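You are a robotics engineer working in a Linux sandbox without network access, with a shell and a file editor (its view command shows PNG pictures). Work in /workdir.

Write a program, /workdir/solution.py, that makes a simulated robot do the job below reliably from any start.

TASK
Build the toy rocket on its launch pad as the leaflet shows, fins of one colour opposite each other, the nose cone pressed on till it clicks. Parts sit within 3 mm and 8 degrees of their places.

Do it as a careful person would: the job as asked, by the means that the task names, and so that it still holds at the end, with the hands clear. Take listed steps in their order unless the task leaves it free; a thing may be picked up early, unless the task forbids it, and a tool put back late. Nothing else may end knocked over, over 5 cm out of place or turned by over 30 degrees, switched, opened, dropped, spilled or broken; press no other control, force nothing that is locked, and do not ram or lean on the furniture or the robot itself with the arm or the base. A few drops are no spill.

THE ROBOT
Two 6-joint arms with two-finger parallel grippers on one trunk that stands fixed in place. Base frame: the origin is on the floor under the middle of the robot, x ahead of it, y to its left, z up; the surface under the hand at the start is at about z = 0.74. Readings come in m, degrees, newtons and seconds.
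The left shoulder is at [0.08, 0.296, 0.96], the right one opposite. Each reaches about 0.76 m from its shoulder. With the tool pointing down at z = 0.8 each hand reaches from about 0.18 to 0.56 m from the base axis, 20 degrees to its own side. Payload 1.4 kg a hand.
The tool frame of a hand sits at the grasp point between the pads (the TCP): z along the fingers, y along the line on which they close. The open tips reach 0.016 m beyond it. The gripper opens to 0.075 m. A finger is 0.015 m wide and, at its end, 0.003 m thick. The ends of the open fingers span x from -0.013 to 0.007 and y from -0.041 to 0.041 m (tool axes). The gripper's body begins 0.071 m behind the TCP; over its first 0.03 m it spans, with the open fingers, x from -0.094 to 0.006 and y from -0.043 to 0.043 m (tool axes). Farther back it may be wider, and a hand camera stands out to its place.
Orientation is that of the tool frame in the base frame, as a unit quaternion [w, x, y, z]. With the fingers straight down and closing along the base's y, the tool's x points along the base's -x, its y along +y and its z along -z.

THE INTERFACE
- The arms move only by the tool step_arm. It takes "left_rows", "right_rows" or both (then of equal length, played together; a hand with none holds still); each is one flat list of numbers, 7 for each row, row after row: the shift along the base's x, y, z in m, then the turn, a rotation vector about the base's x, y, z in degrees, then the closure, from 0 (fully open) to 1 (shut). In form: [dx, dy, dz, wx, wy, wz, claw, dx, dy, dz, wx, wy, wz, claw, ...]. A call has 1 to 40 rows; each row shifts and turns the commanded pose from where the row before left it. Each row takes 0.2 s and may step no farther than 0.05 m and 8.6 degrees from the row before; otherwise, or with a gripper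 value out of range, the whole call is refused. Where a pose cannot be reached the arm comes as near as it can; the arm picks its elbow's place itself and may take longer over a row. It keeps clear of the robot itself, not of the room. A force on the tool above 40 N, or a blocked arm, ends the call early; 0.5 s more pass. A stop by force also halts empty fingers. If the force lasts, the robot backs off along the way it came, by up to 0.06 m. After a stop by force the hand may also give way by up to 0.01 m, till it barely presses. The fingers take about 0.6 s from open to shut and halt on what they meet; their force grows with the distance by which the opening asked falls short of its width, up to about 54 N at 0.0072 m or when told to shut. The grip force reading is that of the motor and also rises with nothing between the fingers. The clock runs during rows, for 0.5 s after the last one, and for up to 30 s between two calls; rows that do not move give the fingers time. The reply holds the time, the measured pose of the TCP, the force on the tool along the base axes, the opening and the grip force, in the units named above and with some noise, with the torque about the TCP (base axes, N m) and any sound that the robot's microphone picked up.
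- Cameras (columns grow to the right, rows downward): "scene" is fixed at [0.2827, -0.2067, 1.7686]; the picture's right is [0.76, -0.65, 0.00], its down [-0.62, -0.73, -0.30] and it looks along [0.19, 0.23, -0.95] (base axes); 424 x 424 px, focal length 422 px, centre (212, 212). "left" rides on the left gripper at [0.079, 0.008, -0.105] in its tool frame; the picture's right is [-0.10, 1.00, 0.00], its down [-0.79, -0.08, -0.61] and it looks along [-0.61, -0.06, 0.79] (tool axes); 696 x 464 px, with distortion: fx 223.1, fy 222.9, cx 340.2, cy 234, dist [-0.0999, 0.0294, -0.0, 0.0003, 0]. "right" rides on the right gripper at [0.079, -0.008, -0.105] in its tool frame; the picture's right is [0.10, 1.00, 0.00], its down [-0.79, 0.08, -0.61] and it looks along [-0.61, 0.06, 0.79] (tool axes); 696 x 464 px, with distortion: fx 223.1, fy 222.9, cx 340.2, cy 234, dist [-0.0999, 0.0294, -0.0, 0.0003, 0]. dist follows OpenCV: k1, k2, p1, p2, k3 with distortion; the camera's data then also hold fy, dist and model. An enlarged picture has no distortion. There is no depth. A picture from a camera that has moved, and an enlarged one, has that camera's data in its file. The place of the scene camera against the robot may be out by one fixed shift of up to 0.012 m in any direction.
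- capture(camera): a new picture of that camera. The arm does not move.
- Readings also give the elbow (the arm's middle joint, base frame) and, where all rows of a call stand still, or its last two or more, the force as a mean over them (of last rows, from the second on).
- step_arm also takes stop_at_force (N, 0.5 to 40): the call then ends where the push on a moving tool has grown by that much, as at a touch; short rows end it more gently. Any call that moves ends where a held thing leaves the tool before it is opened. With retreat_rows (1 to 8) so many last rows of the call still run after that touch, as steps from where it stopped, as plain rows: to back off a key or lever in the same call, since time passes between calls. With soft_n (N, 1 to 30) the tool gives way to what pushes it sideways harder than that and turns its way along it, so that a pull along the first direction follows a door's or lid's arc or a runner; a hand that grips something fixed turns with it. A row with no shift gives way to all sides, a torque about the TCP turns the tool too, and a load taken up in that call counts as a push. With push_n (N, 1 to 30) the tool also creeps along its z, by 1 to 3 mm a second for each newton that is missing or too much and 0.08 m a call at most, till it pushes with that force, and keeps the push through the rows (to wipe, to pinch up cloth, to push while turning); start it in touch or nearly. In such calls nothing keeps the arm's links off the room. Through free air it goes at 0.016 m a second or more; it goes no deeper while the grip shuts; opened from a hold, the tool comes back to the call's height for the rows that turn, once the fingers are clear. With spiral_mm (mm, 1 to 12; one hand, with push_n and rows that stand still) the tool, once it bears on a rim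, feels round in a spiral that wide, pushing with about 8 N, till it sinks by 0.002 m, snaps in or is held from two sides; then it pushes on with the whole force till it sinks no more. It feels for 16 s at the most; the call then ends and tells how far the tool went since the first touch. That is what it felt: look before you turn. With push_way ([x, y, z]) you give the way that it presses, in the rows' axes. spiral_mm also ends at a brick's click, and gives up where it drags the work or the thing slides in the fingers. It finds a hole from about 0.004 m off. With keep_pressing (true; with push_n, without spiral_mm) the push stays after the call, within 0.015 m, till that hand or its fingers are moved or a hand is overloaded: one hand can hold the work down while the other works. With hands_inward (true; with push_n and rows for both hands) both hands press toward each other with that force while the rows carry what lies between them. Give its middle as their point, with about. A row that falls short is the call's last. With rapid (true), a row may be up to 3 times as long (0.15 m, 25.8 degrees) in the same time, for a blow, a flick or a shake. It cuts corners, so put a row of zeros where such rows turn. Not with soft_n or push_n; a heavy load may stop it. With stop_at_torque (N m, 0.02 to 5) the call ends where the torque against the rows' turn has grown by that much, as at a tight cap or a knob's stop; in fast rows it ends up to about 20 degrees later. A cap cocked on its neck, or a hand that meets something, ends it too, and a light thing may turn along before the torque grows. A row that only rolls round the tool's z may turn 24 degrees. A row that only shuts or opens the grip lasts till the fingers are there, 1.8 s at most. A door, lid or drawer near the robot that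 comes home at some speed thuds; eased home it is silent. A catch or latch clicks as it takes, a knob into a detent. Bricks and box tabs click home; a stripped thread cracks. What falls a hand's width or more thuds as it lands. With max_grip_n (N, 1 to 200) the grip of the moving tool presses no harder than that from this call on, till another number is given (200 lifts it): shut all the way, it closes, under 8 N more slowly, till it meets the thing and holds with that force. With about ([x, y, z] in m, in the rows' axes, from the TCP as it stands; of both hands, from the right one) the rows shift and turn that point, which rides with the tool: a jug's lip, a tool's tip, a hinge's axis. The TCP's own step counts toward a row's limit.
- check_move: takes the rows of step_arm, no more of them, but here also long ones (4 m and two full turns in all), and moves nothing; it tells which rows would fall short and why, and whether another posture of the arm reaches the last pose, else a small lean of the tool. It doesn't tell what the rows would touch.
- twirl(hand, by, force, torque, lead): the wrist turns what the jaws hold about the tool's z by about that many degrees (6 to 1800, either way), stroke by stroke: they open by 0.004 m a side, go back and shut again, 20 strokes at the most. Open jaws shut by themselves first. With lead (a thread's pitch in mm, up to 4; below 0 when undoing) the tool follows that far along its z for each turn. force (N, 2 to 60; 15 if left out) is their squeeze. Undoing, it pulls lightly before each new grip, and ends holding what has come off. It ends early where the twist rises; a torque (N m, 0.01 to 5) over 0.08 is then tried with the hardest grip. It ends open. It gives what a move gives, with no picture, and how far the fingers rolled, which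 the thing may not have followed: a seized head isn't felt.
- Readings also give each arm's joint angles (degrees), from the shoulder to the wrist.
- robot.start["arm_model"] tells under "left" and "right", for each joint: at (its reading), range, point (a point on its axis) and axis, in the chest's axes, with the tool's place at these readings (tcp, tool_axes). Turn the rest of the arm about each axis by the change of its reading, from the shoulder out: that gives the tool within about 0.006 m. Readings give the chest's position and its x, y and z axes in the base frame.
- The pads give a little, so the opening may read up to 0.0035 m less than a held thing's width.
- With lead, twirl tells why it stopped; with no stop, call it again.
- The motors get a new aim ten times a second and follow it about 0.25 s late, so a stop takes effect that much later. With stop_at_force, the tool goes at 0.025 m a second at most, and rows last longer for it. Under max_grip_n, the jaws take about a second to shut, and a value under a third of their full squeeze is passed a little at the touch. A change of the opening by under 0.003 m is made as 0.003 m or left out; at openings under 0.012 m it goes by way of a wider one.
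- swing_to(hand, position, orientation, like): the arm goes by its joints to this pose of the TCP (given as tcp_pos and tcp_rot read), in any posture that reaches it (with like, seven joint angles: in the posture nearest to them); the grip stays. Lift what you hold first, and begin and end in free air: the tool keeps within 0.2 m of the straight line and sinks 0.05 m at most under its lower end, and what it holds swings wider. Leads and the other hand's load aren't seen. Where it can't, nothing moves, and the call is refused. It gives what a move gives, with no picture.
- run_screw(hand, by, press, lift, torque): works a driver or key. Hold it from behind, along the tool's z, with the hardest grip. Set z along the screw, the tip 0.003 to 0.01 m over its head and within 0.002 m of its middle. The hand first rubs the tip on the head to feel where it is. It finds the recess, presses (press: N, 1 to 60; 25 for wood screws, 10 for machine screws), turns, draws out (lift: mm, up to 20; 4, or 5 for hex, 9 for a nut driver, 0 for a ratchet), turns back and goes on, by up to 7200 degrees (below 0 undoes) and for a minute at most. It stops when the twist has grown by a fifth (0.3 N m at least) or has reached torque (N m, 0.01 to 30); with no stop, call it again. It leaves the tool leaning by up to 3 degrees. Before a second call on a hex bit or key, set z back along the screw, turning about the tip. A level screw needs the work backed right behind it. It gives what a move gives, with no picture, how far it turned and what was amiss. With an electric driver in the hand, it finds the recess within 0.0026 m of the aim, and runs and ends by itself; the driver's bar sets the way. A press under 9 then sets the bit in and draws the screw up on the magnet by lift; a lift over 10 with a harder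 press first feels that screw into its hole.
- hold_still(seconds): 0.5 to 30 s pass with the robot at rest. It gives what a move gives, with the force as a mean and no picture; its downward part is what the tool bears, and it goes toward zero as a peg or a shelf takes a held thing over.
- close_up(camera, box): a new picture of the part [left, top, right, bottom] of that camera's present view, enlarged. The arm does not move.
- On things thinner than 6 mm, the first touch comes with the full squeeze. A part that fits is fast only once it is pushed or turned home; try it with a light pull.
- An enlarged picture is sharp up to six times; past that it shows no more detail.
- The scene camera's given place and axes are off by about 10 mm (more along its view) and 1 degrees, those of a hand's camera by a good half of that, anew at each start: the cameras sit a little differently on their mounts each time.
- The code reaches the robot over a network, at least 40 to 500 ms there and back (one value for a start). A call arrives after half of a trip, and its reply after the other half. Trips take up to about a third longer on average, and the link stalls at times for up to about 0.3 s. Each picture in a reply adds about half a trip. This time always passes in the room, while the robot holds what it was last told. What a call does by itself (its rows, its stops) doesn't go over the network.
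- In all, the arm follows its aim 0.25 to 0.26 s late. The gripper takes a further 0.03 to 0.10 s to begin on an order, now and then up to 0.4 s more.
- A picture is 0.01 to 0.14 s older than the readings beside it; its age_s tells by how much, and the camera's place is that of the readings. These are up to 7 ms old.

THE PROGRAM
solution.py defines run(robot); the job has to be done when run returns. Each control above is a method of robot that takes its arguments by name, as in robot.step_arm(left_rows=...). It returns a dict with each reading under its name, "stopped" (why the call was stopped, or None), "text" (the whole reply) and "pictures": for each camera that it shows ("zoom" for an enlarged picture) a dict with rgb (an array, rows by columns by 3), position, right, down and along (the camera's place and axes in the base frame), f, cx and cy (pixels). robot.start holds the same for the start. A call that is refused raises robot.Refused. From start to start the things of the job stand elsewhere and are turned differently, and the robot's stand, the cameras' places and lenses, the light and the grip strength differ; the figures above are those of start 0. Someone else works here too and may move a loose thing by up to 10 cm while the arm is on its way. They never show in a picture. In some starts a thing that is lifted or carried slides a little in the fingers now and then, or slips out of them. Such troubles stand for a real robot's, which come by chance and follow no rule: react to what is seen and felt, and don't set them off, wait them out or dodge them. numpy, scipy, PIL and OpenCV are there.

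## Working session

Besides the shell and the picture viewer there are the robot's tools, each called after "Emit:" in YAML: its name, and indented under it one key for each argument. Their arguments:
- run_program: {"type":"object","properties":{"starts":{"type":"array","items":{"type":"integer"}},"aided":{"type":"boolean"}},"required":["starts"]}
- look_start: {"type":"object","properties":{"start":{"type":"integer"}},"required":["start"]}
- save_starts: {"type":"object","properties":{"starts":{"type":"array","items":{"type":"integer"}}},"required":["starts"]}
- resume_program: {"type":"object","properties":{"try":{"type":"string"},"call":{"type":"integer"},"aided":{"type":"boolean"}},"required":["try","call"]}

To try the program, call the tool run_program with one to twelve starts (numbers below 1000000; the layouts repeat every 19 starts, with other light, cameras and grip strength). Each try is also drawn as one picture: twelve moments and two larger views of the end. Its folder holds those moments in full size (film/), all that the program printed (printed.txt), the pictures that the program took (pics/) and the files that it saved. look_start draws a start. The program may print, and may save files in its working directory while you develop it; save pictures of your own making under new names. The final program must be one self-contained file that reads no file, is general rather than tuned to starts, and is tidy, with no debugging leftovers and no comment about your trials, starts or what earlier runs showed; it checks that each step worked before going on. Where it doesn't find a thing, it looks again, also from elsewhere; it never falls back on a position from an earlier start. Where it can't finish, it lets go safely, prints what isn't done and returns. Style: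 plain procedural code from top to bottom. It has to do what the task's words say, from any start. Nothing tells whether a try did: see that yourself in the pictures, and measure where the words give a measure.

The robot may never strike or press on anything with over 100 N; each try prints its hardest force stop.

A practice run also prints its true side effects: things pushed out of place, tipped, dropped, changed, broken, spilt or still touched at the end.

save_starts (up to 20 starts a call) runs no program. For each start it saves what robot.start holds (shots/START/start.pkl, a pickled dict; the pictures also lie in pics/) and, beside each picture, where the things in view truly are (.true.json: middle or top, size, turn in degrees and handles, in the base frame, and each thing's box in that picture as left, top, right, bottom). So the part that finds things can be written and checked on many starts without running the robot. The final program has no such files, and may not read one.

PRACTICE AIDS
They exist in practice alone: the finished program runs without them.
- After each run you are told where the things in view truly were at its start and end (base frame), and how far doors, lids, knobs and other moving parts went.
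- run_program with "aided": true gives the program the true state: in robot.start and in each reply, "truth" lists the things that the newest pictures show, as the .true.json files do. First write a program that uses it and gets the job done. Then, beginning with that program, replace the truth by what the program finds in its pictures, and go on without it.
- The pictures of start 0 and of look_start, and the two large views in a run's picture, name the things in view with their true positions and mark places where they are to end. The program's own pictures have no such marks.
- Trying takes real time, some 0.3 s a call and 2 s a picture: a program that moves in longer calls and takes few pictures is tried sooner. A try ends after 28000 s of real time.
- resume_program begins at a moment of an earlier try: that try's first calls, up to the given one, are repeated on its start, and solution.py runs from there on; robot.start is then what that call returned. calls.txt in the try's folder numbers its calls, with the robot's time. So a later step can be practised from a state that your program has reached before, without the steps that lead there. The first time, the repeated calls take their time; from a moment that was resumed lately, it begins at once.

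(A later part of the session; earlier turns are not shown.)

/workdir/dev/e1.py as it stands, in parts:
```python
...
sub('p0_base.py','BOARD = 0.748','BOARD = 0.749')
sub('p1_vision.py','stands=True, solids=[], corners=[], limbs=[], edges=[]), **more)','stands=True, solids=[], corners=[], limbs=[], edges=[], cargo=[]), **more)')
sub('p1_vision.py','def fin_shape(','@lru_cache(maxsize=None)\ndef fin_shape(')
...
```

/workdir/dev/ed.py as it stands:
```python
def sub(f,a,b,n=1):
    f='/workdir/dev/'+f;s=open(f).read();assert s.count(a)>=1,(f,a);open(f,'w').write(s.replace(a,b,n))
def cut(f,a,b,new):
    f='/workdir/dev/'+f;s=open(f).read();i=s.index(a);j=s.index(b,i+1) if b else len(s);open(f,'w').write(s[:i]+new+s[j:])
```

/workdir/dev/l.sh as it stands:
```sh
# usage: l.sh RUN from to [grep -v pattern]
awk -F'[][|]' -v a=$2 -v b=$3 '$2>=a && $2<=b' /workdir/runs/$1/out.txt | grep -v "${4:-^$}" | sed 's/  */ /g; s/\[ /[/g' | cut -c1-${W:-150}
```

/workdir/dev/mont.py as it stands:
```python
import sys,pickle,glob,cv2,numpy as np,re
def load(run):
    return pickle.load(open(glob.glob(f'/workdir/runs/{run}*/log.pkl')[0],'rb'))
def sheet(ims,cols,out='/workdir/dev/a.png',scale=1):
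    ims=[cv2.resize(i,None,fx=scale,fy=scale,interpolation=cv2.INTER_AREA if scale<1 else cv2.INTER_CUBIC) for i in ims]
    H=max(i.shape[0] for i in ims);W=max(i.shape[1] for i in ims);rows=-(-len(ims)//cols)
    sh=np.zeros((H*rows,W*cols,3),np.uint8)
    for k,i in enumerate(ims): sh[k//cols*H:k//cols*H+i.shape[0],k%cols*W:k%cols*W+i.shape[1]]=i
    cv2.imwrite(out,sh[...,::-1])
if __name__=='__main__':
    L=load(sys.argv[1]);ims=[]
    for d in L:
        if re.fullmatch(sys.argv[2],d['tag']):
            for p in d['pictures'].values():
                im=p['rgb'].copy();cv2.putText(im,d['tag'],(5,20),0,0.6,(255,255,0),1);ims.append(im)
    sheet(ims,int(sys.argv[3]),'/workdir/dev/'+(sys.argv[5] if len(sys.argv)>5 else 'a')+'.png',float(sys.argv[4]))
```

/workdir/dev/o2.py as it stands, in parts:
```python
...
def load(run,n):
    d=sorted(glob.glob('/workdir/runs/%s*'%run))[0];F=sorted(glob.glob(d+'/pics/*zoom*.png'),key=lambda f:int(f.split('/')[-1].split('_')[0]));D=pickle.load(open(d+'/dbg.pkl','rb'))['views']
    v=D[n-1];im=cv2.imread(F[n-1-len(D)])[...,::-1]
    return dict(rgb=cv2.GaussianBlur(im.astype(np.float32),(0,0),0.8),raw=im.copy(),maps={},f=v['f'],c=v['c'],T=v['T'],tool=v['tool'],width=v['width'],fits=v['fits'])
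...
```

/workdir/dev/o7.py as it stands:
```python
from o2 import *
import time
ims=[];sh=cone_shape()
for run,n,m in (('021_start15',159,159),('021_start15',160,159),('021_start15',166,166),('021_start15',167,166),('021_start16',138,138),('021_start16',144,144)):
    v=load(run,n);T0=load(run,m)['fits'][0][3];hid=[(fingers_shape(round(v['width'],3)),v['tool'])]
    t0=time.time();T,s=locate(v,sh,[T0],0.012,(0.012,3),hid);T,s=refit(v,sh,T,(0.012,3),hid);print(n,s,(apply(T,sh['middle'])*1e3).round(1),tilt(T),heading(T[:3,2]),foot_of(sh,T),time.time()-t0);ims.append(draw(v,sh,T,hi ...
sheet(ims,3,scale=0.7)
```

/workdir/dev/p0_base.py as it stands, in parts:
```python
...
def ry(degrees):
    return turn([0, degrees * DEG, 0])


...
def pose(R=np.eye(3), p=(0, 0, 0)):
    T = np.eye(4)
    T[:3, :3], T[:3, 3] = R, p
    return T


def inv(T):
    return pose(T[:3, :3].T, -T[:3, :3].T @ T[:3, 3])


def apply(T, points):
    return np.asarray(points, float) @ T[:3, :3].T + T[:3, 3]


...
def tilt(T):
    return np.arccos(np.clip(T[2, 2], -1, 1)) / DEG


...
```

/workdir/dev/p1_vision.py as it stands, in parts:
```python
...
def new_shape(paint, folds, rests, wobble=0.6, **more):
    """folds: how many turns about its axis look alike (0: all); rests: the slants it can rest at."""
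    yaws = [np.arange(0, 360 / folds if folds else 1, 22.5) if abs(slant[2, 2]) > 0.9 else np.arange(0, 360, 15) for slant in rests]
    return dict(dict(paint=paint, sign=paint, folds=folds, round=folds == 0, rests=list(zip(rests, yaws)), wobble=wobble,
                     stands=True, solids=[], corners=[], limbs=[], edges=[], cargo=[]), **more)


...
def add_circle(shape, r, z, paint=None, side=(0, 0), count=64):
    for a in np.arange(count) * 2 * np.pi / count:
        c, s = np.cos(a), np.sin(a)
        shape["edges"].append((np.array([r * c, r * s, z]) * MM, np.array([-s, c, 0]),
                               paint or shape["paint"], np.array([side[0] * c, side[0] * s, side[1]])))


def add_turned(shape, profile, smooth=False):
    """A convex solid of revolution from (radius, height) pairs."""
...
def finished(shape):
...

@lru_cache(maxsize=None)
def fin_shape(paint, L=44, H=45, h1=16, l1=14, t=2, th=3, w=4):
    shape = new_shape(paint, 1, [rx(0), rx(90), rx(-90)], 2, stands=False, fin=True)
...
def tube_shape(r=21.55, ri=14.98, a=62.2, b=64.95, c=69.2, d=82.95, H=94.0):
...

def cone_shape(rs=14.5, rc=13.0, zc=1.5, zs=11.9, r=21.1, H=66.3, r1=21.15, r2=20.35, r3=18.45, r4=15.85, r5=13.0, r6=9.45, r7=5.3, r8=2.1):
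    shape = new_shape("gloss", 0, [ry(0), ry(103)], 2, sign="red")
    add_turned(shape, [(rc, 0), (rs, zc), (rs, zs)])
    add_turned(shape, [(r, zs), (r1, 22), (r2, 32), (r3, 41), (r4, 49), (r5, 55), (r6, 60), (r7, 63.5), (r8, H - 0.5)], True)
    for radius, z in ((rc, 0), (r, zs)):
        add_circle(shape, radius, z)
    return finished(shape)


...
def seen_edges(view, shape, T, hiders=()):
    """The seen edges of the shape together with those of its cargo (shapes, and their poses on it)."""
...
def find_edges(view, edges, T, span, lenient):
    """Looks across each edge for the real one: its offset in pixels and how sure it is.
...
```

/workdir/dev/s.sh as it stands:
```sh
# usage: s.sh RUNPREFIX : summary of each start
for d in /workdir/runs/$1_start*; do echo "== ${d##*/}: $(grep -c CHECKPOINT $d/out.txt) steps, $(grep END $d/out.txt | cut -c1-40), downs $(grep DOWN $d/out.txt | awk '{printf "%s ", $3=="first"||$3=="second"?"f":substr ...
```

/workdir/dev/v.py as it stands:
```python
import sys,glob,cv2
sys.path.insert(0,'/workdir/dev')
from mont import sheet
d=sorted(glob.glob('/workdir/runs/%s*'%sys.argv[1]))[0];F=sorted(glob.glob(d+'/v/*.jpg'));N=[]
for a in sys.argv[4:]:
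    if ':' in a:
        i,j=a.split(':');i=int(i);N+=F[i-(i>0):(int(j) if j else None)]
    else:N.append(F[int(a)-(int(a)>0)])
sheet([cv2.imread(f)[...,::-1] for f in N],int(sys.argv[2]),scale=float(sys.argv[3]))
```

Emit:
run_program:
  starts: [4,5,7,8,10,11,12,14,18,13]
  aided: true

```text
start 4: the program ran to its end; ended at 2244 s after 1101 calls; force stops 0; side effects: none; picture: runs/023_start4/film.png
truly, at the start (base frame, m): launch pad middle [0.483, 0.041, 0.791], turned -8.0 degrees; fin hub middle [0.335, 0.088, 0.782], turned -108.0 degrees; yellow rocket fin middle [0.359, -0.092, 0.775], turned -179.0 degrees; blue rocket fin middle [0.36, -0.128, 0.775], turned -179.0 degrees; yellow rocket fin middle [0.36, -0.164, 0.775], turned -179.0 degrees; blue rocket fin middle [0.361, -0.2, 0.775], turned -179.0 degrees; rocket body tube middle [0.378, 0.359, 0.796], turned -31.0 degrees; nose cone middle [0.477, 0.164, 0.769], turned -20.0 degrees; fin holder middle [0.358, -0.146, 0.756], turned -89.0 degrees; green project board middle [0.346, 0.044, 0.744], turned -89.0 degrees
truly, at the end (base frame, m): launch pad middle [0.429, 0.022, 0.791], turned -7.0 degrees; fin hub middle [0.43, 0.022, 0.796], turned -49.0 degrees; yellow rocket fin middle [0.454, -0.007, 0.789], turned -49.0 degrees; blue rocket fin middle [0.458, 0.047, 0.789], turned 41.0 degrees; yellow rocket fin middle [0.405, 0.05, 0.789], turned 131.0 degrees; blue rocket fin middle [0.401, -0.004, 0.789], turned -139.0 degrees; rocket body tube middle [0.429, 0.022, 0.86], turned -77.0 degrees; nose cone middle [0.429, 0.022, 0.929], turned 135.0 degrees; fin holder middle [0.358, -0.148, 0.756], turned -90.0 degrees; green project board middle [0.346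, 0.044, 0.744], turned -89.0 degrees
Trouble: the fingers have missed the hub
Trouble: the fingers have missed the hub
Trouble: the cone won't click
Trouble: the cone won't click
Trouble: the left arm was stopped in row 14 (left hand): the arm was blocked; the commanded pose is now the measured one
Trouble: the right arm was stopped in row 14 (right hand): the arm was blocked; the commanded pose is now the measured one
Trouble: the cone won't click
Trouble: the cone won't click
^^^^^^^^^^^^^^^^^^^^^^^
  File "solution.py", line 644, in set_jaws
    play(arm, [arm["aim"]] * (7 if opening == 0 else 3), max_grip_n=force)
    ~~~~^^^^^^^^^^^^^^^^^^^^^^^^^^^^^^^^^^^^^^^^^^^^^^^^^^^^^^^^^^^^^^^^^^
  File "solution.py", line 2086, in play
    _play(arm,aims,**k);r=arm['reply'];h=arm['side']
    ~~~~~^^^^^^^^^^^^^^
  File "solution.py", line 576, in play
    reply = arm["robot"].step_arm(**{arm["side"] + "_rows": flat}, **options)
  File "solution.py", line 2061, in f
    if DBG['calls']>CAP:raise KeyError('cap')
                        ^^^^^^^^^^^^^^^^^^^^^
KeyError: 'cap'

start 5: the program ran to its end; ended at 1150 s after 693 calls; force stops 0; side effects: none; picture: runs/023_start5/film.png
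truly, at the start (base frame, m): launch pad middle [0.556, 0.097, 0.791], turned 170.0 degrees; fin hub middle [0.383, 0.175, 0.782], turned 36.0 degrees; yellow rocket fin middle [0.493, -0.041, 0.775], turned -178.0 degrees; blue rocket fin middle [0.494, -0.077, 0.775], turned -178.0 degrees; yellow rocket fin middle [0.496, -0.113, 0.775], turned -178.0 degrees; blue rocket fin middle [0.497, -0.149, 0.775], turned -178.0 degrees; rocket body tube middle [0.594, 0.284, 0.796], turned -5.0 degrees; nose cone middle [0.422, 0.299, 0.769], turned -84.0 degrees; green project board middle [0.476, 0.094, 0.744], turned -88.0 degrees; fin holder middle [0.493, -0.095, 0.756], turned -88.0 degrees
truly, at the end (base frame, m): launch pad middle [0.39, 0.036, 0.791], turned 150.0 degrees; fin hub middle [0.386, 0.196, 0.77], turned -102.0 degrees; yellow rocket fin middle [0.493, -0.041, 0.775], turned -178.0 degrees; blue rocket fin middle [0.494, -0.077, 0.775], turned -178.0 degrees; yellow rocket fin middle [0.496, -0.113, 0.775], turned -178.0 degrees; blue rocket fin middle [0.497, -0.149, 0.775], turned -178.0 degrees; rocket body tube middle [0.594, 0.284, 0.796], turned -5.0 degrees; nose cone middle [0.422, 0.299, 0.769], turned -84.0 degrees; green project board middle [0.476, 0.094, 0.744], turned -88.0 degrees; fin holder middle [0.493, -0.095, 0.756], turned -88.0 degrees
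Trouble: the pad is not where it was
Trouble: the left arm was stopped in row 7 (left hand): the held thing left the tool; the commanded pose is now the measured one
Trouble: the left arm was stopped in row 10 (left hand): the held thing left the tool; the commanded pose is now the measured one
Trouble: the hub can't be brought to its place
Trouble: the hub can't be brought to its place
Trouble: the hub can't be brought to its place
Trouble: the hub can't be brought to its place
Trouble: the hub can't be brought to its place
Trouble: the hub can't be brought to its place
Not done: the hub, finding the fins, the first yellow fin, the second yellow fin, the first blue fin, the second blue fin, the body tube, the nose cone

start 7: the program ran to its end; ended at 859 s after 404 calls; force stops 0; side effects: none; picture: runs/023_start7/film.png
truly, at the start (base frame, m): launch pad middle [0.399, 0.008, 0.791], turned -145.0 degrees; fin hub middle [0.274, -0.096, 0.782], turned -24.0 degrees; yellow rocket fin middle [0.359, -0.201, 0.775], turned -178.0 degrees; blue rocket fin middle [0.36, -0.237, 0.775], turned -178.0 degrees; yellow rocket fin middle [0.362, -0.273, 0.775], turned -178.0 degrees; blue rocket fin middle [0.363, -0.309, 0.775], turned -178.0 degrees; rocket body tube middle [0.468, 0.147, 0.796], turned 137.0 degrees; nose cone middle [0.275, 0.216, 0.769], turned 68.0 degrees; fin holder middle [0.359, -0.255, 0.756], turned -88.0 degrees; green project board middle [0.343, -0.066, 0.744], turned -88.0 degrees
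truly, at the end (base frame, m): launch pad middle [0.4, 0.008, 0.791], turned -145.0 degrees; fin hub middle [0.4, 0.008, 0.796], turned 43.0 degrees; yellow rocket fin middle [0.426, -0.02, 0.789], turned -47.0 degrees; blue rocket fin middle [0.428, 0.034, 0.789], turned 43.0 degrees; yellow rocket fin middle [0.373, 0.035, 0.789], turned 133.0 degrees; blue rocket fin middle [0.372, -0.018, 0.789], turned -137.0 degrees; rocket body tube middle [0.4, 0.007, 0.86], turned 114.0 degrees; nose cone middle [0.4, 0.007, 0.929], turned 141.0 degrees; fin holder middle [0.359, -0.257, 0.756], turned -88.0 degrees; green project board middle [0.343, -0.066, 0.744], turned -88.0 degrees
The rocket is built.

start 8: the program ran to its end; ended at 1621 s after 965 calls; force stops 1, the hardest at 42 N; side effects: none; picture: runs/023_start8/film.png
truly, at the start (base frame, m): launch pad middle [0.393, 0.15, 0.791], turned -105.0 degrees; fin hub middle [0.279, 0.159, 0.782], turned -67.0 degrees; yellow rocket fin middle [0.351, -0.04, 0.775], turned -178.0 degrees; blue rocket fin middle [0.352, -0.076, 0.775], turned -178.0 degrees; yellow rocket fin middle [0.353, -0.112, 0.775], turned -178.0 degrees; blue rocket fin middle [0.354, -0.148, 0.775], turned -178.0 degrees; rocket body tube middle [0.364, 0.492, 0.761], turned -4.0 degrees; nose cone middle [0.283, -0.03, 0.769], turned 21.0 degrees; fin holder middle [0.351, -0.094, 0.756], turned -88.0 degrees; green project board middle [0.335, 0.095, 0.744], turned -88.0 degrees
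truly, at the end (base frame, m): launch pad middle [0.418, 0.061, 0.791], turned -105.0 degrees; fin hub middle [0.418, 0.06, 0.796], turned 134.0 degrees; yellow rocket fin middle [0.392, 0.088, 0.789], turned 134.0 degrees; blue rocket fin middle [0.446, 0.087, 0.789], turned 44.0 degrees; yellow rocket fin middle [0.445, 0.033, 0.789], turned -46.0 degrees; blue rocket fin middle [0.391, 0.034, 0.789], turned -136.0 degrees; rocket body tube middle [0.418, 0.06, 0.86], turned -172.0 degrees; nose cone middle [0.418, 0.06, 0.929], turned 169.0 degrees; fin holder middle [0.35, -0.089, 0.756], turned -87.0 degrees; green project board middle [0.336, 0.095, 0.744], turned -88.0 degrees
Trouble: the pad is not where it was
Trouble: the left arm was stopped in row 8 (left hand): the force on the tool passed its limit at 42 N (the readings are from after the stop); the commanded pose is now the measured one
Trouble: the tube can't be brought to its place
Trouble: the tube can't be brought to its place
Trouble: the tube can't be seen in the fingers
Trouble: the tube can't be brought to its place
Trouble: a place is out of the left arm's reach
The rocket is built.

start 10: the program ran to its end; ended at 851 s after 494 calls; force stops 1, the hardest at 40 N; side effects: none; picture: runs/023_start10/film.png
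truly, at the start (base frame, m): launch pad middle [0.428, 0.166, 0.791], turned 128.0 degrees; fin hub middle [0.244, 0.107, 0.782], turned -68.0 degrees; yellow rocket fin middle [0.34, -0.084, 0.775], turned 177.0 degrees; blue rocket fin middle [0.338, -0.12, 0.775], turned 177.0 degrees; yellow rocket fin middle [0.336, -0.156, 0.775], turned 177.0 degrees; blue rocket fin middle [0.334, -0.192, 0.775], turned 177.0 degrees; rocket body tube middle [0.405, 0.327, 0.796], turned 119.0 degrees; nose cone middle [0.251, 0.277, 0.769], turned -9.0 degrees; fin holder middle [0.336, -0.138, 0.756], turned -93.0 degrees; green project board middle [0.337, 0.053, 0.744], turned -93.0 degrees
truly, at the end (base frame, m): launch pad middle [0.394, 0.043, 0.791], turned 115.0 degrees; fin hub middle [0.394, 0.043, 0.796], turned -43.0 degrees; yellow rocket fin middle [0.367, 0.069, 0.789], turned 137.0 degrees; blue rocket fin middle [0.42, 0.071, 0.789], turned 47.0 degrees; yellow rocket fin middle [0.422, 0.017, 0.789], turned -43.0 degrees; blue rocket fin middle [0.368, 0.015, 0.789], turned -134.0 degrees; rocket body tube middle [0.394, 0.043, 0.86], turned 71.0 degrees; nose cone middle [0.394, 0.043, 0.929], turned 146.0 degrees; fin holder middle [0.337, -0.131, 0.756], turned -94.0 degrees; green project board middle [0.337, 0.053, 0.744], turned -93.0 degrees
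Trouble: the right arm was stopped in row 2 (right hand): the force on the tool passed its limit at 40 N (the readings are from after the stop); the commanded pose is now the measured one
The rocket is built.

start 11: the program ran to its end; ended at 1170 s after 578 calls; force stops 0; side effects: none; picture: runs/023_start11/film.png
truly, at the start (base frame, m): launch pad middle [0.406, 0.026, 0.791], turned 126.0 degrees; fin hub middle [0.242, 0.083, 0.782], turned -116.0 degrees; yellow rocket fin middle [0.353, -0.141, 0.775], turned 179.0 degrees; blue rocket fin middle [0.352, -0.177, 0.775], turned 179.0 degrees; yellow rocket fin middle [0.352, -0.213, 0.775], turned 179.0 degrees; blue rocket fin middle [0.351, -0.249, 0.775], turned 179.0 degrees; rocket body tube middle [0.346, 0.18, 0.796], turned 166.0 degrees; nose cone middle [0.454, 0.177, 0.769], turned 137.0 degrees; fin holder middle [0.35, -0.195, 0.756], turned -91.0 degrees; green project board middle [0.342, -0.005, 0.744], turned -91.0 degrees; rocket leaflet middle [0.674, 0.07, 0.873], turned -109.0 degrees
truly, at the end (base frame, m): launch pad middle [0.406, 0.027, 0.791], turned 126.0 degrees; fin hub middle [0.407, 0.027, 0.796], turned 42.0 degrees; yellow rocket fin middle [0.432, -0.002, 0.789], turned -48.0 degrees; blue rocket fin middle [0.435, 0.052, 0.789], turned 42.0 degrees; yellow rocket fin middle [0.382, 0.055, 0.789], turned 132.0 degrees; blue rocket fin middle [0.378, 0.001, 0.789], turned -139.0 degrees; rocket body tube middle [0.407, 0.026, 0.86], turned 146.0 degrees; nose cone middle [0.407, 0.026, 0.929], turned -128.0 degrees; fin holder middle [0.35, -0.188, 0.756], turned -90.0 degrees
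Trouble: the tube is not where it was
Trouble: the tube is not where it was
Trouble: the tube is not where it was
Trouble: the tube is not where it was
Trouble: the left arm was stopped in row 7 (left hand): the held thing left the tool; the commanded pose is now the measured one
The rocket is built.

start 12: the program ran to its end; ended at 848 s after 480 calls; force stops 0; side effects: none; picture: runs/023_start12/film.png
truly, at the start (base frame, m): launch pad middle [0.576, 0.037, 0.791], turned -13.0 degrees; fin hub middle [0.403, -0.001, 0.782], turned 102.0 degrees; yellow rocket fin middle [0.441, -0.127, 0.775], turned 179.0 degrees; blue rocket fin middle [0.44, -0.163, 0.775], turned 179.0 degrees; yellow rocket fin middle [0.44, -0.199, 0.775], turned 179.0 degrees; blue rocket fin middle [0.439, -0.235, 0.775], turned 179.0 degrees; rocket body tube middle [0.361, 0.272, 0.796], turned 116.0 degrees; nose cone middle [0.538, 0.31, 0.769], turned 72.0 degrees; green project board middle [0.433, 0.009, 0.744], turned -91.0 degrees; fin holder middle [0.438, -0.181, 0.756], turned -91.0 degrees
truly, at the end (base frame, m): launch pad middle [0.384, 0.123, 0.791], turned -17.0 degrees; fin hub middle [0.384, 0.122, 0.796], turned 53.0 degrees; yellow rocket fin middle [0.354, 0.145, 0.789], turned 143.0 degrees; blue rocket fin middle [0.407, 0.153, 0.789], turned 53.0 degrees; yellow rocket fin middle [0.415, 0.099, 0.789], turned -37.0 degrees; blue rocket fin middle [0.361, 0.092, 0.789], turned -127.0 degrees; rocket body tube middle [0.385, 0.123, 0.86], turned 89.0 degrees; nose cone middle [0.385, 0.123, 0.929], turned -163.0 degrees; fin holder middle [0.438, -0.177, 0.756], turned -90.0 degrees
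The rocket is built.

start 14: the program ran to its end; ended at 784 s after 424 calls; force stops 0; side effects: none; picture: runs/023_start14/film.png
truly, at the start (base frame, m): launch pad middle [0.525, 0.037, 0.791], turned -162.0 degrees; fin hub middle [0.375, 0.024, 0.782], turned 163.0 degrees; yellow rocket fin middle [0.414, -0.225, 0.775], turned -178.0 degrees; blue rocket fin middle [0.415, -0.261, 0.775], turned -178.0 degrees; yellow rocket fin middle [0.417, -0.297, 0.775], turned -178.0 degrees; blue rocket fin middle [0.418, -0.333, 0.775], turned -178.0 degrees; rocket body tube middle [0.443, 0.211, 0.796], turned -151.0 degrees; nose cone middle [0.314, 0.119, 0.769], turned 25.0 degrees; green project board middle [0.398, -0.089, 0.744], turned -88.0 degrees; fin holder middle [0.414, -0.279, 0.756], turned -88.0 degrees
truly, at the end (base frame, m): launch pad middle [0.37, -0.101, 0.791], turned -160.0 degrees; fin hub middle [0.37, -0.101, 0.796], turned -146.0 degrees; yellow rocket fin middle [0.391, -0.133, 0.789], turned -56.0 degrees; blue rocket fin middle [0.402, -0.081, 0.789], turned 33.0 degrees; yellow rocket fin middle [0.349, -0.07, 0.789], turned 124.0 degrees; blue rocket fin middle [0.338, -0.122, 0.789], turned -146.0 degrees; rocket body tube middle [0.37, -0.102, 0.86], turned 172.0 degrees; nose cone middle [0.37, -0.102, 0.929], turned 125.0 degrees; fin holder middle [0.414, -0.28, 0.756], turned -88.0 degrees; green project board middle [0.398, -0.089, 0.744], turned -88.0 degrees
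The rocket is built.

start 18: the program ran to its end; ended at 1306 s after 591 calls; force stops 0; side effects: none; picture: runs/023_start18/film.png
truly, at the start (base frame, m): launch pad middle [0.496, 0.048, 0.791], turned -9.0 degrees; fin hub middle [0.263, 0.055, 0.782], turned -91.0 degrees; yellow rocket fin middle [0.361, -0.123, 0.775], turned 178.0 degrees; blue rocket fin middle [0.36, -0.159, 0.775], turned 178.0 degrees; yellow rocket fin middle [0.359, -0.195, 0.775], turned 178.0 degrees; blue rocket fin middle [0.358, -0.231, 0.775], turned 178.0 degrees; rocket body tube middle [0.378, 0.209, 0.796], turned -160.0 degrees; nose cone middle [0.318, 0.298, 0.769], turned -94.0 degrees; green project board middle [0.354, 0.013, 0.744], turned -92.0 degrees; fin holder middle [0.357, -0.177, 0.756], turned -92.0 degrees
truly, at the end (base frame, m): launch pad middle [0.4, 0.046, 0.791], turned -11.0 degrees; fin hub middle [0.4, 0.046, 0.796], turned -44.0 degrees; yellow rocket fin middle [0.427, 0.019, 0.789], turned -44.0 degrees; blue rocket fin middle [0.427, 0.073, 0.789], turned 46.0 degrees; yellow rocket fin middle [0.373, 0.072, 0.789], turned 136.0 degrees; blue rocket fin middle [0.373, 0.019, 0.789], turned -134.0 degrees; rocket body tube middle [0.4, 0.046, 0.86], turned -178.0 degrees; nose cone middle [0.4, 0.046, 0.929], turned 129.0 degrees; fin holder middle [0.358, -0.174, 0.756], turned -91.0 degrees; green project board middle [0.354, 0.013, 0.744], turned -92.0 degrees
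Trouble: the left arm was stopped in row 9 (left hand): the held thing left the tool; the commanded pose is now the measured one
Trouble: the fingers have missed the hub
Trouble: the fingers have missed the hub
Trouble: the left arm was stopped in row 9 (left hand): the held thing left the tool; the commanded pose is now the measured one
The rocket is built.

start 13: the program ran to its end; ended at 1265 s after 586 calls; force stops 0; side effects: none; picture: runs/023_start13/film.png
truly, at the start (base frame, m): launch pad middle [0.488, -0.101, 0.791], turned 65.0 degrees; fin hub middle [0.304, 0.128, 0.782], turned -111.0 degrees; yellow rocket fin middle [0.357, -0.151, 0.775], turned -180.0 degrees; blue rocket fin middle [0.357, -0.187, 0.775], turned -180.0 degrees; yellow rocket fin middle [0.357, -0.223, 0.775], turned -180.0 degrees; blue rocket fin middle [0.357, -0.259, 0.775], turned -180.0 degrees; rocket body tube middle [0.471, 0.209, 0.796], turned -56.0 degrees; nose cone middle [0.581, 0.039, 0.76], turned -139.0 degrees; fin holder middle [0.355, -0.205, 0.756], turned -90.0 degrees; green project board middle [0.345, -0.015, 0.744], turned -90.0 degrees; rocket leaflet middle [0.716, -0.111, 0.873], turned -84.0 degrees
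truly, at the end (base frame, m): launch pad middle [0.396, 0.033, 0.791], turned 89.0 degrees; fin hub middle [0.396, 0.033, 0.796], turned 134.0 degrees; yellow rocket fin middle [0.369, 0.06, 0.789], turned 134.0 degrees; blue rocket fin middle [0.423, 0.059, 0.789], turned 44.0 degrees; yellow rocket fin middle [0.422, 0.005, 0.789], turned -46.0 degrees; blue rocket fin middle [0.369, 0.006, 0.789], turned -136.0 degrees; rocket body tube middle [0.396, 0.033, 0.86], turned -80.0 degrees; nose cone middle [0.396, 0.033, 0.929], turned -110.0 degrees; fin holder middle [0.355, -0.2, 0.756], turned -90.0 degrees; green project board middle [0.345, -0.015, 0.744], turned -90.0 degrees
Trouble: the left arm was stopped in row 7 (left hand): the held thing left the tool; the commanded pose is now the measured one
Trouble: the tube is not where it was
Trouble: the tube is not where it was
Trouble: the tube is not where it was
Trouble: the left arm was stopped in row 7 (left hand): the held thing left the tool; the commanded pose is now the measured one
The rocket is built.
```

```bash
cd /workdir/dev && N=12 W=110 sh s.sh 023
```

```text
== 023_start10: 10 steps, [494|152] END 1.16e+03 152, downs h f f f f t c 
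[76|46] TROUBLE the right arm was stopped in row 2 (right hand): the force on the tool passed its limit at 40 
== 023_start11: 10 steps, [578|189] END 1.5e+03 184, downs h f f f f f t c 
[384|129] TROUBLE the tube is not where it was
[404|136] TROUBLE the tube is not where it was
[427|145] TROUBLE the tube is not where it was
[453|154] TROUBLE the tube is not where it was
[488|165] TROUBLE the left arm was stopped in row 7 (left hand): the held thing left the tool; the commanded p
== 023_start12: 10 steps, [480|148] END 1.14e+03 133, downs h f f f f f t c 
== 023_start13: 10 steps, [586|180] END 1.54e+03 169, downs h f f f f t c 
[378|123] TROUBLE the left arm was stopped in row 7 (left hand): the held thing left the tool; the commanded p
[414|133] TROUBLE the tube is not where it was
[440|142] TROUBLE the tube is not where it was
[465|151] TROUBLE the tube is not where it was
[506|161] TROUBLE the left arm was stopped in row 7 (left hand): the held thing left the tool; the commanded p
== 023_start14: 10 steps, [424|140] END 1.11e+03 146, downs h f f f f t c c 
== 023_start18: 10 steps, [591|174] END 1.51e+03 172, downs h f f f f t c 
[60|41] TROUBLE the left arm was stopped in row 9 (left hand): the held thing left the tool; the commanded pos
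[338|110] TROUBLE the fingers have missed the hub
[375|119] TROUBLE the fingers have missed the hub
[510|155] TROUBLE the left arm was stopped in row 9 (left hand): the held thing left the tool; the commanded p
== 023_start4: 9 steps, [1101|263] END 2.89e+03 271, downs h f f f f f f f f f t c 
[245|96] TROUBLE the fingers have missed the hub
[414|141] TROUBLE the fingers have missed the hub
[666|196] TROUBLE the cone won't click
[755|210] TROUBLE the cone won't click
[811|220] TROUBLE the left arm was stopped in row 14 (left hand): the arm was blocked; the commanded pose is n
[878|230] TROUBLE the right arm was stopped in row 14 (right hand): the arm was blocked; the commanded pose is
[983|244] TROUBLE the cone won't click
[1085|258] TROUBLE the cone won't click
    if DBG['calls']>CAP:raise KeyError('cap')
KeyError: 'cap'
== 023_start5: 2 steps, [693|218] END 1.33e+03 268, downs 
[48|36] TROUBLE the pad is not where it was
[72|45] TROUBLE the left arm was stopped in row 7 (left hand): the held thing left the tool; the commanded pos
[119|62] TROUBLE the left arm was stopped in row 10 (left hand): the held thing left the tool; the commanded p
[217|88] TROUBLE the hub can't be brought to its place
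[310|114] TROUBLE the hub can't be brought to its place
[409|140] TROUBLE the hub can't be brought to its place
[502|166] TROUBLE the hub can't be brought to its place
[597|192] TROUBLE the hub can't be brought to its place
[692|218] TROUBLE the hub can't be brought to its place
== 023_start7: 10 steps, [404|133] END 1.15e+03 145, downs h f f f f t c 
== 023_start8: 10 steps, [965|274] END 2.02e+03 262, downs h f f f f f t c 
[52|40] TROUBLE the pad is not where it was
[356|121] TROUBLE the left arm was stopped in row 8 (left hand): the force on the tool passed its limit at 42 
[443|145] TROUBLE the tube can't be brought to its place
[532|171] TROUBLE the tube can't be brought to its place
[591|185] TROUBLE the tube can't be seen in the fingers
[699|214] TROUBLE the tube can't be brought to its place
[734|224] TROUBLE a place is out of the left arm's reach
```

```bash
cd /workdir/dev && W=170 sh l.sh 023_start4 500 1101 "search\|fingers \|err\|slack\|travel\|sight\|floor\|look from" | grep -n "cone\|bear\|>>\|TROUBLE" | head -60
```

```text
18:[540|173] plan cone inf
19:[540|173] free place cone [0. 0.37 0.23]
20:[540|173] plan cone 5.01 left [0.534 -0.208 -0.819] [-2.6 0.4 24. ]
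21:[555|175] at grip cone [-2. 1. -2.]
23:[559|176] free place cone [0. 0.37 0.23]
24:[559|176] target cone 4.01
26:[567|178] plan cone 1.46 left [-0.16 -0.474 -0.866] [-3.8 0.5 28.2]
27:[573|180] at grip cone [0.13 -0.426 0.099]
29:[577|181] target cone 0.862
37:[594|187] DOWN cone [0.7 -0. -9.1 0.1 -1.8 -0. ]
38:[597|187] plan cone 0.865 right [0.315 0.272 -0.909] [0. 0. 30.]
39:[607|189] at grip cone [-0.645 -0.486 -0.285]
41:[610|189] bear 8 [0.1, 0.9, 9.1] [0. 0.204 0.189 0.021 -0.184 0.02 ]
42:[611|189] bear 14 [-0.9, -1.2, 14.3] [0. 0.166 0.092 0.196 -0.261 0.005]
43:[612|189] >> step_arm {} None ['heard: snap']
44:[612|189] bear 20 [-1.4, -1.7, 21.2] [0. 0.202 0.391 -0.19 -0.199 0. ]
45:[618|190] proud cone 0.812 [-0.5 0. 1.9 -0.4 0.5 0. ]
46:[618|190] plan cone 0.865 right [0.305 0.283 -0.909] [0. 0. 30.]
47:[628|192] at grip cone [-0.56 0.016 -0.479]
49:[631|192] bear 8 [-2.0, -1.2, 8.2] [0. 0.185 0.218 -0.073 -0.181 -0.002]
50:[632|192] bear 14 [0.0, -0.1, 16.2] [0. 0.126 0.078 0.126 -0.004 0. ]
51:[633|192] bear 20 [-0.7, -0.5, 21.3] [0. 0.1 0.379 0.06 -0.221 -0.007]
52:[634|192] bear 26 [-1.3, -0.6, 26.0] [0. 0.793 0.03 0.07 -0.253 -0.019]
53:[635|192] bear 31 [0.4, 1.1, 32.3] [0. 0.148 0.031 0.002 0.035 0. ]
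54:[636|192] bear 35 [-2.1, -2.8, 34.6] [0. 0.187 -0.048 0.022 -0.117 0. ]
55:[642|193] proud cone 0.799 [-0.5 0. 1.9 -0.3 0.5 0. ]
56:[642|193] plan cone 0.865 right [0.305 0.283 -0.909] [0. 0. 30.]
57:[652|195] at grip cone [-0.038 0.633 0.371]
59:[655|195] bear 8 [0.0, 0.2, 10.8] [0. 0.128 0.164 -0.013 -0.043 0. ]
60:[656|195] bear 14 [-0.8, -0.7, 16.7] [-0.018 0.151 0.125 0.146 -0.322 0. ]
61:[657|195] bear 20 [-0.6, 1.4, 23.0] [0. 0.099 0.476 0.023 0. 0. ]
62:[658|195] bear 26 [-2.3, -1.0, 26.6] [0. 0.469 0.59 -0.517 -0.177 0. ]
63:[659|195] bear 31 [0.2, 1.3, 33.5] [0. 0.186 -0.018 -0.007 -0.184 -0.128]
64:[660|195] bear 35 [-1.5, 0.3, 34.8] [0. -0.135 0.485 -0.421 -0.07 -0.05 ]
65:[666|196] proud cone 0.798 [-0.6 0.3 2.1 -0.4 0.3 0. ]
66:[666|196] TROUBLE the cone won't click
68:[681|201] proud cone 0.816 [-0.4 -0.1 1.8 -0.5 0.6 0. ]
69:[681|201] plan cone 0.865 right [0.306 0.283 -0.909] [0. 0. 30.]
70:[689|203] at grip cone [0.896 0.028 -0.72 ]
72:[692|203] bear 8 [-2.0, -1.9, 7.5] [-0.029 0.208 0.157 -0.017 -0.007 0. ]
73:[693|203] bear 14 [-1.4, -1.6, 15.7] [0. 0.208 0.024 0.22 -0.314 0.013]
74:[694|203] bear 20 [-0.3, -1.0, 21.7] [0. 0.625 -0.507 0.794 -0.094 0. ]
75:[695|203] bear 26 [0.6, -0.6, 28.7] [0. 0.662 0.141 -0.065 -0.193 0.035]
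76:[696|203] bear 31 [0.2, 0.0, 32.8] [-0.041 -0.132 0.576 -0.439 -0.208 -0.007]
77:[697|203] bear 35 [-0.2, -0.6, 34.9] [0. -0.355 0.905 -0.783 -0.089 0.098]
78:[703|204] proud cone 0.811 [-0.5 0. 1.9 -0.3 0.5 0. ]
79:[703|204] plan cone 0.865 right [0.306 0.282 -0.909] [0. 0. 30.]
80:[710|206] at grip cone [-0.394 0.177 -0.875]
82:[713|206] bear 8 [-1.1, -1.2, 8.7] [-0.016 0.176 0.157 -0.029 -0.07 0. ]
83:[714|206] bear 14 [-1.1, 0.7, 15.9] [0. 0.12 0.13 0.1 -0.122 0.002]
84:[715|206] bear 20 [-0.6, -0.1, 22.3] [0. 0.149 0.38 0.13 -0.219 0. ]
85:[716|206] bear 26 [0.4, 2.5, 25.8] [0. 0.35 0.691 -0.501 -0.08 0. ]
86:[717|206] bear 31 [1.3, 1.7, 33.0] [0. 0.042 0.256 -0.296 -0.137 0. ]
87:[718|206] bear 35 [-2.6, -1.6, 33.7] [0. -0.117 0.559 -0.474 -0.038 -0.02 ]
88:[724|207] proud cone 0.802 [-0.6 0.2 2.1 -0.4 0.3 0. ]
89:[724|207] plan cone 0.864 right [0.306 0.282 -0.909] [0. 0. 30.]
90:[741|209] at grip cone [-1.9 -0.3 -1.9]
92:[744|209] bear 8 [-0.1, 1.1, 10.8] [0. 0.157 0.143 0.023 -0.072 -0.135]
93:[745|209] bear 14 [-2.6, -1.7, 14.0] [0. 0.201 0.103 0.246 -0.433 -0.225]
94:[746|209] bear 20 [-3.0, -1.3, 21.7] [0. 0.579 -0.679 0.619 0. -0.218]
```

```bash
cd /workdir/dev && grep -h "proud cone\|heard" /workdir/runs/02[13]_start{1,16,7,8,10,11,12,13,14,18}/out.txt 2>/dev/null | sed 's/  */ /g' | cut -c1-100 | grep -v "thud\|knock" | head -40; python3 v.py 023_start4 2 1.0 190 201; python3 - <<'E'
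import pickle
D=pickle.load(open('/workdir/runs/023_start4/dbg.pkl','rb'))
for n in ('nose cone','rocket body tube'):
    L=D['truth'][n];print(n,[(k,t['centre']) for k,t in L if 590<k<650][::2])
E
```

```text
[448|145] >> step_arm {} None ['heard: snap']
[454|146] proud cone 0.834 [-0.665 -0.578 0.213 0.074 0.526 -0.009]
[494|154] >> step_arm {} None ['heard: snap']
[500|155] proud cone 0.791 [-0.3 0.4 1.7 0.1 0.1 0. ]
[397|132] >> step_arm {} None ['heard: snap']
[403|133] proud cone 0.831 [-0.6 0.6 1.3 0.2 0.2 0. ]
[958|273] >> step_arm {} None ['heard: snap', 'stops so far: 1, the hardest at 42 N']
[964|274] proud cone 0.822 [-0.6 0.4 1.6 0.1 0.2 0.1]
[487|151] >> step_arm {} None ['heard: snap', 'stops so far: 1, the hardest at 40 N']
[493|152] proud cone 0.849 [-0.776 0.833 0.36 0.663 0.125 0.04 ]
[571|188] >> step_arm {} None ['heard: snap']
[577|189] proud cone 0.839 [-0.788 0.502 0.737 0.092 0.141 -0.016]
[473|147] >> step_arm {} None ['heard: snap']
[479|148] proud cone 0.854 [-0.275 0.161 0.831 0.122 0.418 0.016]
[579|179] >> step_arm {} None ['heard: snap']
[585|180] proud cone 0.82 [-1.075 0.696 0.399 0.028 0.7 0.025]
[417|139] >> step_arm {} None ['heard: snap']
[423|140] proud cone 0.942 [-0.335 0.384 0.495 0.276 0.232 -0.024]
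[584|173] >> step_arm {} None ['heard: snap']
[590|174] proud cone 0.834 [-0.596 0.336 1.183 -0.084 0.3 -0.003]
nose cone [(591, [0.429, 0.022, 0.931]), (593, [0.429, 0.022, 0.931]), (595, [0.429, 0.022, 0.931]), (597, [0.428, 0.022, 0.93]), (599, [0.428, 0.022, 0.93]), (601, [0.428, 0.022, 0.93]), (603, [0.428, 0.022, 0.93]), (605, [0.428, 0.022, 0.93]), (607, [0.428, 0.022, 0.93]), (609, [0.428, 0.022, 0.93]), (611, [0.427, 0.021, 0.93]), (613, [0.428, 0.022, 0.929]), (615, [0.427, 0.022, 0.929]), (617, [0.427, 0.022, 0.929]), (619, [0.427, 0.022, 0.929]), (621, [0.427, 0.022, 0.929]), (623, [0.427, 0.022, 0.929]), (625, [0.427, 0.022, 0.929]), (627, [0.427, 0.022, 0.929]), (629, [0.427, 0.022, 0.929]), (631, [0.427, 0.022, 0.929]), (633, [0.427, 0.022, 0.929]), (635, [0.427, 0.022, 0.929]), (637, [0.428, 0.022, 0.929]), (639, [0.427, 0.022, 0.929]), (641, [0.427, 0.022, 0.929]), (643, [0.427, 0.022, 0.929]), (645, [0.427, 0.022, 0.929]), (647, [0.427, 0.022, 0.929]), (649, [0.427, 0.022, 0.929])]
rocket body tube [(591, [0.429, 0.022, 0.861]), (593, [0.429, 0.022, 0.861]), (595, [0.429, 0.021, 0.861]), (597, [0.428, 0.022, 0.86]), (599, [0.428, 0.022, 0.86]), (601, [0.428, 0.022, 0.86]), (603, [0.428, 0.022, 0.86]), (605, [0.428, 0.022, 0.86]), (607, [0.428, 0.022, 0.86]), (609, [0.428, 0.022, 0.86]), (611, [0.428, 0.022, 0.86]), (613, [0.428, 0.022, 0.861]), (615, [0.427, 0.022, 0.86]), (617, [0.427, 0.022, 0.86]), (619, [0.427, 0.022, 0.86]), (621, [0.427, 0.022, 0.86]), (623, [0.427, 0.022, 0.86]), (625, [0.427, 0.022, 0.86]), (627, [0.427, 0.022, 0.86]), (629, [0.427, 0.022, 0.86]), (631, [0.427, 0.022, 0.86]), (633, [0.427, 0.022, 0.86]), (635, [0.427, 0.022, 0.86]), (637, [0.428, 0.022, 0.86]), (639, [0.427, 0.022, 0.86]), (641, [0.427, 0.022, 0.86]), (643, [0.427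, 0.022, 0.86]), (645, [0.427, 0.022, 0.86]), (647, [0.427, 0.022, 0.86]), (649, [0.427, 0.022, 0.86])]
```

View /workdir/dev/a.png

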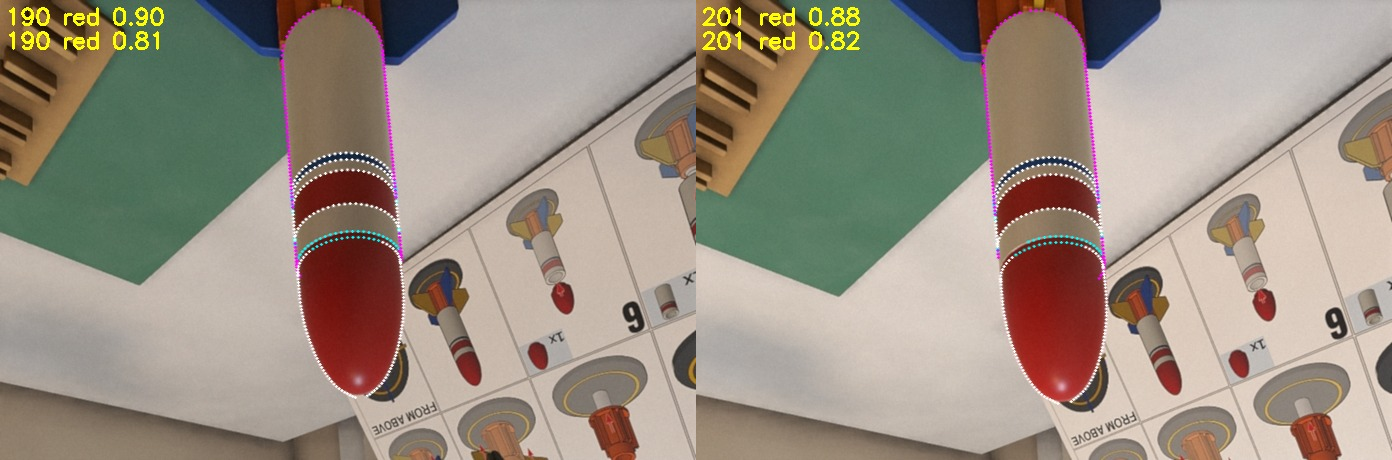

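```bash
cd /workdir/dev && cat > o9.py <<'E'
from o2 import *
import re
V=[]
for s in (4,7,8,10,11,12,13,14,18):
    t=open('/workdir/runs/023_start%d/out.txt'%s).read();n=int(re.findall(r'\|(\d+)\] +proud cone',t)[0]);v=load('023_start%d/'%s,n);v['tube']=v['fits'][0][3];V.append(v)
P=dict(r=21.1,H=66.3,r1=21.15,r2=20.35,r3=18.45,r4=15.85,r5=13.0,r6=9.45,r7=5.3,r8=2.1);Z=dict(r=11.9,r1=22,r2=32,r3=41,r4=49,r5=55,r6=60,r7=63.5)
tube=tube_shape();sh=cone_shape(**P);R=[]
for v in V:
    T=v['tube']@pose(p=[0,0,0.0825]);e=seen_edges(v,sh,T,[(tube,v['tube'])]);o,sure,_=find_edges(v,e,T,7,False)
    d=apply(inv(v['T'])@T,e['points'])[:,2];R.append(np.c_[e['points'][:,2]*1e3,o*d/v['f']*1e3,e['out'][:,2],sure,e['rim']])
    k=(sure>.4)&e['rim']&(e['points'][:,2]>0.06);b=(sure>.4)&~e['rim'];print('tip',np.median(R[-1][k,1]).round(2),'base',np.median(R[-1][b,1]*np.sign(R[-1][b,2])).round(2),b.sum(),'view',tilt(inv(T)@v['T']).round())
R=np.vstack(R);R=R[(R[:,3]>.4)&(R[:,4]>0)]
for lo,hi in zip((11,16,27,36,45,52,57,62,64.5),(16,27,36,45,52,57,62,64.5,70)):
    k=(R[:,0]>lo)&(R[:,0]<hi);print(lo,hi,k.sum(),np.median(R[k,1]).round(2),np.median(R[k,2]).round(2))
E
python3 o9.py
```

```text
Traceback (most recent call last):
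  File "/workdir/dev/o9.py", line 5, in <module>
    t=open('/workdir/runs/023_start%d/out.txt'%s).read();n=int(re.findall(r'\|(\d+)\] +proud cone',t)[0]);v=load('023_start%d/'%s,n);v['tube']=v['fits'][0][3];V.append(v)
                                                                                                            ~~~~^^^^^^^^^^^^^^^^^^^^
  File "/workdir/dev/o2.py", line 6, in load
    d=sorted(glob.glob('/workdir/runs/%s*'%run))[0];F=sorted(glob.glob(d+'/pics/*zoom*.png'),key=lambda f:int(f.split('/')[-1].split('_')[0]));D=pickle.load(open(d+'/dbg.pkl','rb'))['views']
                                                                                                                                                             ~~~~^^^^^^^^^^^^^^^^^^^
NotADirectoryError: [Errno 20] Not a directory: '/workdir/runs/023_start4/calls.txt/dbg.pkl'
```

```bash
cd /workdir/dev && sed -i "s|'023_start%d/'%s|'023_start%d'%s|" o9.py && python3 o9.py
```

```text
tip 1.19 base -0.28 13 view 96.0
tip 0.78 base -0.39 13 view 97.0
tip 1.06 base -0.29 13 view 97.0
tip 0.9 base -0.39 14 view 97.0
tip 0.43 base -0.39 13 view 97.0
tip 0.68 base -0.4 14 view 97.0
tip 0.68 base -0.41 13 view 97.0
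tip 0.43 base -0.33 14 view 96.0
tip 0.74 base -0.38 13 view 96.0
11 16 234 0.33 -0.24
16 27 135 0.28 -0.0
27 36 121 0.27 0.12
36 45 121 0.34 0.25
45 52 97 0.41 0.36
52 57 75 0.54 0.49
57 62 91 0.71 0.66
62 64.5 51 0.79 0.79
64.5 70 27 0.26 0.82
```

```bash
cd /workdir/dev && python3 - <<'E'
from ed import *
cut('p1_vision.py','def cone_shape','@lru_cache(maxsize=None)\ndef fingers','''def cone_shape():
    shape = new_shape("gloss", 0, [ry(0), ry(103)], 2, sign="red")
    add_turned(shape, [(13, 0), (14.6, 1.5), (14.6, 11.5)])
    add_turned(shape, [(21.45, 11.5), (21.4, 22), (20.6, 32), (18.8, 41.1), (16.25, 49.15), (13.45, 55.3), (10, 60.45), (5.8, 64.1), (1.5, 66.5)], True)
    add_circle(shape, 13, 0)
    add_circle(shape, 21.45, 11.5)
    return finished(shape)


''')
E
sed -i 's/sh=cone_shape(\*\*P)/sh=cone_shape()/' o9.py; python3 o9.py | tail -9 | tr '\n' ';'; echo; python3 o7.py | cut -c1-90
F="search\|fingers [lr]\|err\|slack\|floor\|look from"
echo; W=200 sh l.sh 023_start4 800 812 "$F" | tail -7;  W=200 sh l.sh 023_start4 870 879 "$F" | tail -5; echo; W=170 sh l.sh 023_start4 225 246 "$F" | tail -8;  W=170 sh l.sh 023_start4 395 415 "$F" | tail -7;  W=170 sh l.sh 023_start18 320 376 "$F" | grep "hub"
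```

```text
11 16 246 -0.1 -0.23;16 27 136 0.0 0.01;27 36 119 0.01 0.11;36 45 119 -0.02 0.24;45 52 97 0.01 0.35;52 57 74 0.02 0.46;57 62 87 0.0 0.62;62 64.5 56 -0.01 0.8;64.5 70 52 -0.33 0.88;
159 0.9454514605509083 [377.9 254.8 763.4] 100.93365317018679 -148.17631223298008 0.743394
160 0.8525409364002934 [378.8 254.  763.9] 101.8662599502758 -148.0663806775659 0.74394174
166 0.91366806980096 [378.5 253.5 763.5] 102.2985690175838 -148.40322259249714 0.743486901
167 0.854112566101003 [378.9 254.9 763.7] 102.07757909157176 -147.92283206391366 0.7437080
138 0.889162728153957 [410.8 214.  769.4] 104.46081868458505 60.766651609019874 0.74938614
144 0.875279793059575 [411.1 213.5 769.6] 104.34760375301796 60.650033502250444 0.74958443

[807|220] bear 14 [-2.4, 0.1, 16.8] [0. 0.142 0.095 0.402 -0.081 -0.011]
[808|220] bear 20 [0.2, -0.7, 23.4] [0. -0.16 0.905 -0.434 -0.042 -0.023]
[809|220] bear 26 [0.5, -0.1, 28.0] [0.371 0.497 0.276 -0.195 0. 0. ]
[810|220] bear 31 [0.7, 0.0, 31.5] [-0.097 -0.026 0.346 -0.272 -0.045 -0.056]
[811|220] >> step_arm {} stopped in row 14 (left hand): the arm was blocked; the commanded pose is now the measured one ['stops so far: 1', 'stopped in row 14 (left hand): the arm was blocked; the com
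[811|220] TROUBLE the left arm was stopped in row 14 (left hand): the arm was blocked; the commanded pose is now the measured one
[812|220] >> step_arm {} None ['stops so far: 1']
[877|230] >> step_arm {} None ['stops so far: 1']
[877|230] bear 31 [-0.8, 0.1, 31.7] [0.008 0.076 0.192 -0.103 -0.204 -0.026]
[878|230] >> step_arm {} stopped in row 14 (right hand): the arm was blocked; the commanded pose is now the measured one ['stops so far: 2', 'stopped in row 14 (right hand): the arm was blocked; the c
[878|230] TROUBLE the right arm was stopped in row 14 (right hand): the arm was blocked; the commanded pose is now the measured one
[879|230] >> step_arm {} None ['stops so far: 2']

[226|94] travel right [0.422 0.013 0.889] routes [15.1 21.2] 16.9
[228|95] sight hub right [0.837] [-1.3 -2.4 -0.1 -0.2 -0. -0.2]
[235|96] sight hub right [0.807] [-0.285 1.127 0.579 -0.369 -0.114 -0.074]
[241|96] at grip hub [2. 1.6 4.5]
[243|96] width 43.2 of 28.8 16.8
[245|96] TROUBLE the fingers have missed the hub
[397|139] travel left [0.29 0.36 1.02] routes [28.4] 20
[399|139] travel right [0.413 0.022 0.889] routes [15.2 21. ] 16.8
[401|140] sight hub right [0.862] [0.2 1. 1.4 -0.5 -0.4 -0.5]
[404|141] sight hub right [0.828] [-0.871 -0.098 -0.917 0.162 0.018 -0.069]
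[410|141] at grip hub [1.1 0.9 2.7]
[412|141] width 43.4 of 28.8 16.5
[414|141] TROUBLE the fingers have missed the hub
[321|109] sight hub right [0.881] [-0.805 0.602 0.501 0.495 0.354 0.043]
[328|110] sight hub right [0.912] [1.073 -0.658 -0.827 0.185 0.011 0.005]
[334|110] at grip hub [2.9 1.4 4.2]
[338|110] TROUBLE the fingers have missed the hub
[355|117] sight hub right [0.937] [0.63 0.089 -0.719 0.291 -0.007 1.025]
[355|117] turn hub 2.24 right 179
[358|118] sight hub right [0.872] [-0.551 -0.087 0.77 -0.396 -0.214 0.112]
[365|119] sight hub right [0.925] [1.5 -0.6 -0. 0.1 -0.1 0.1]
[371|119] at grip hub [1.6 -0.8 3. ]
[375|119] TROUBLE the fingers have missed the hub
```

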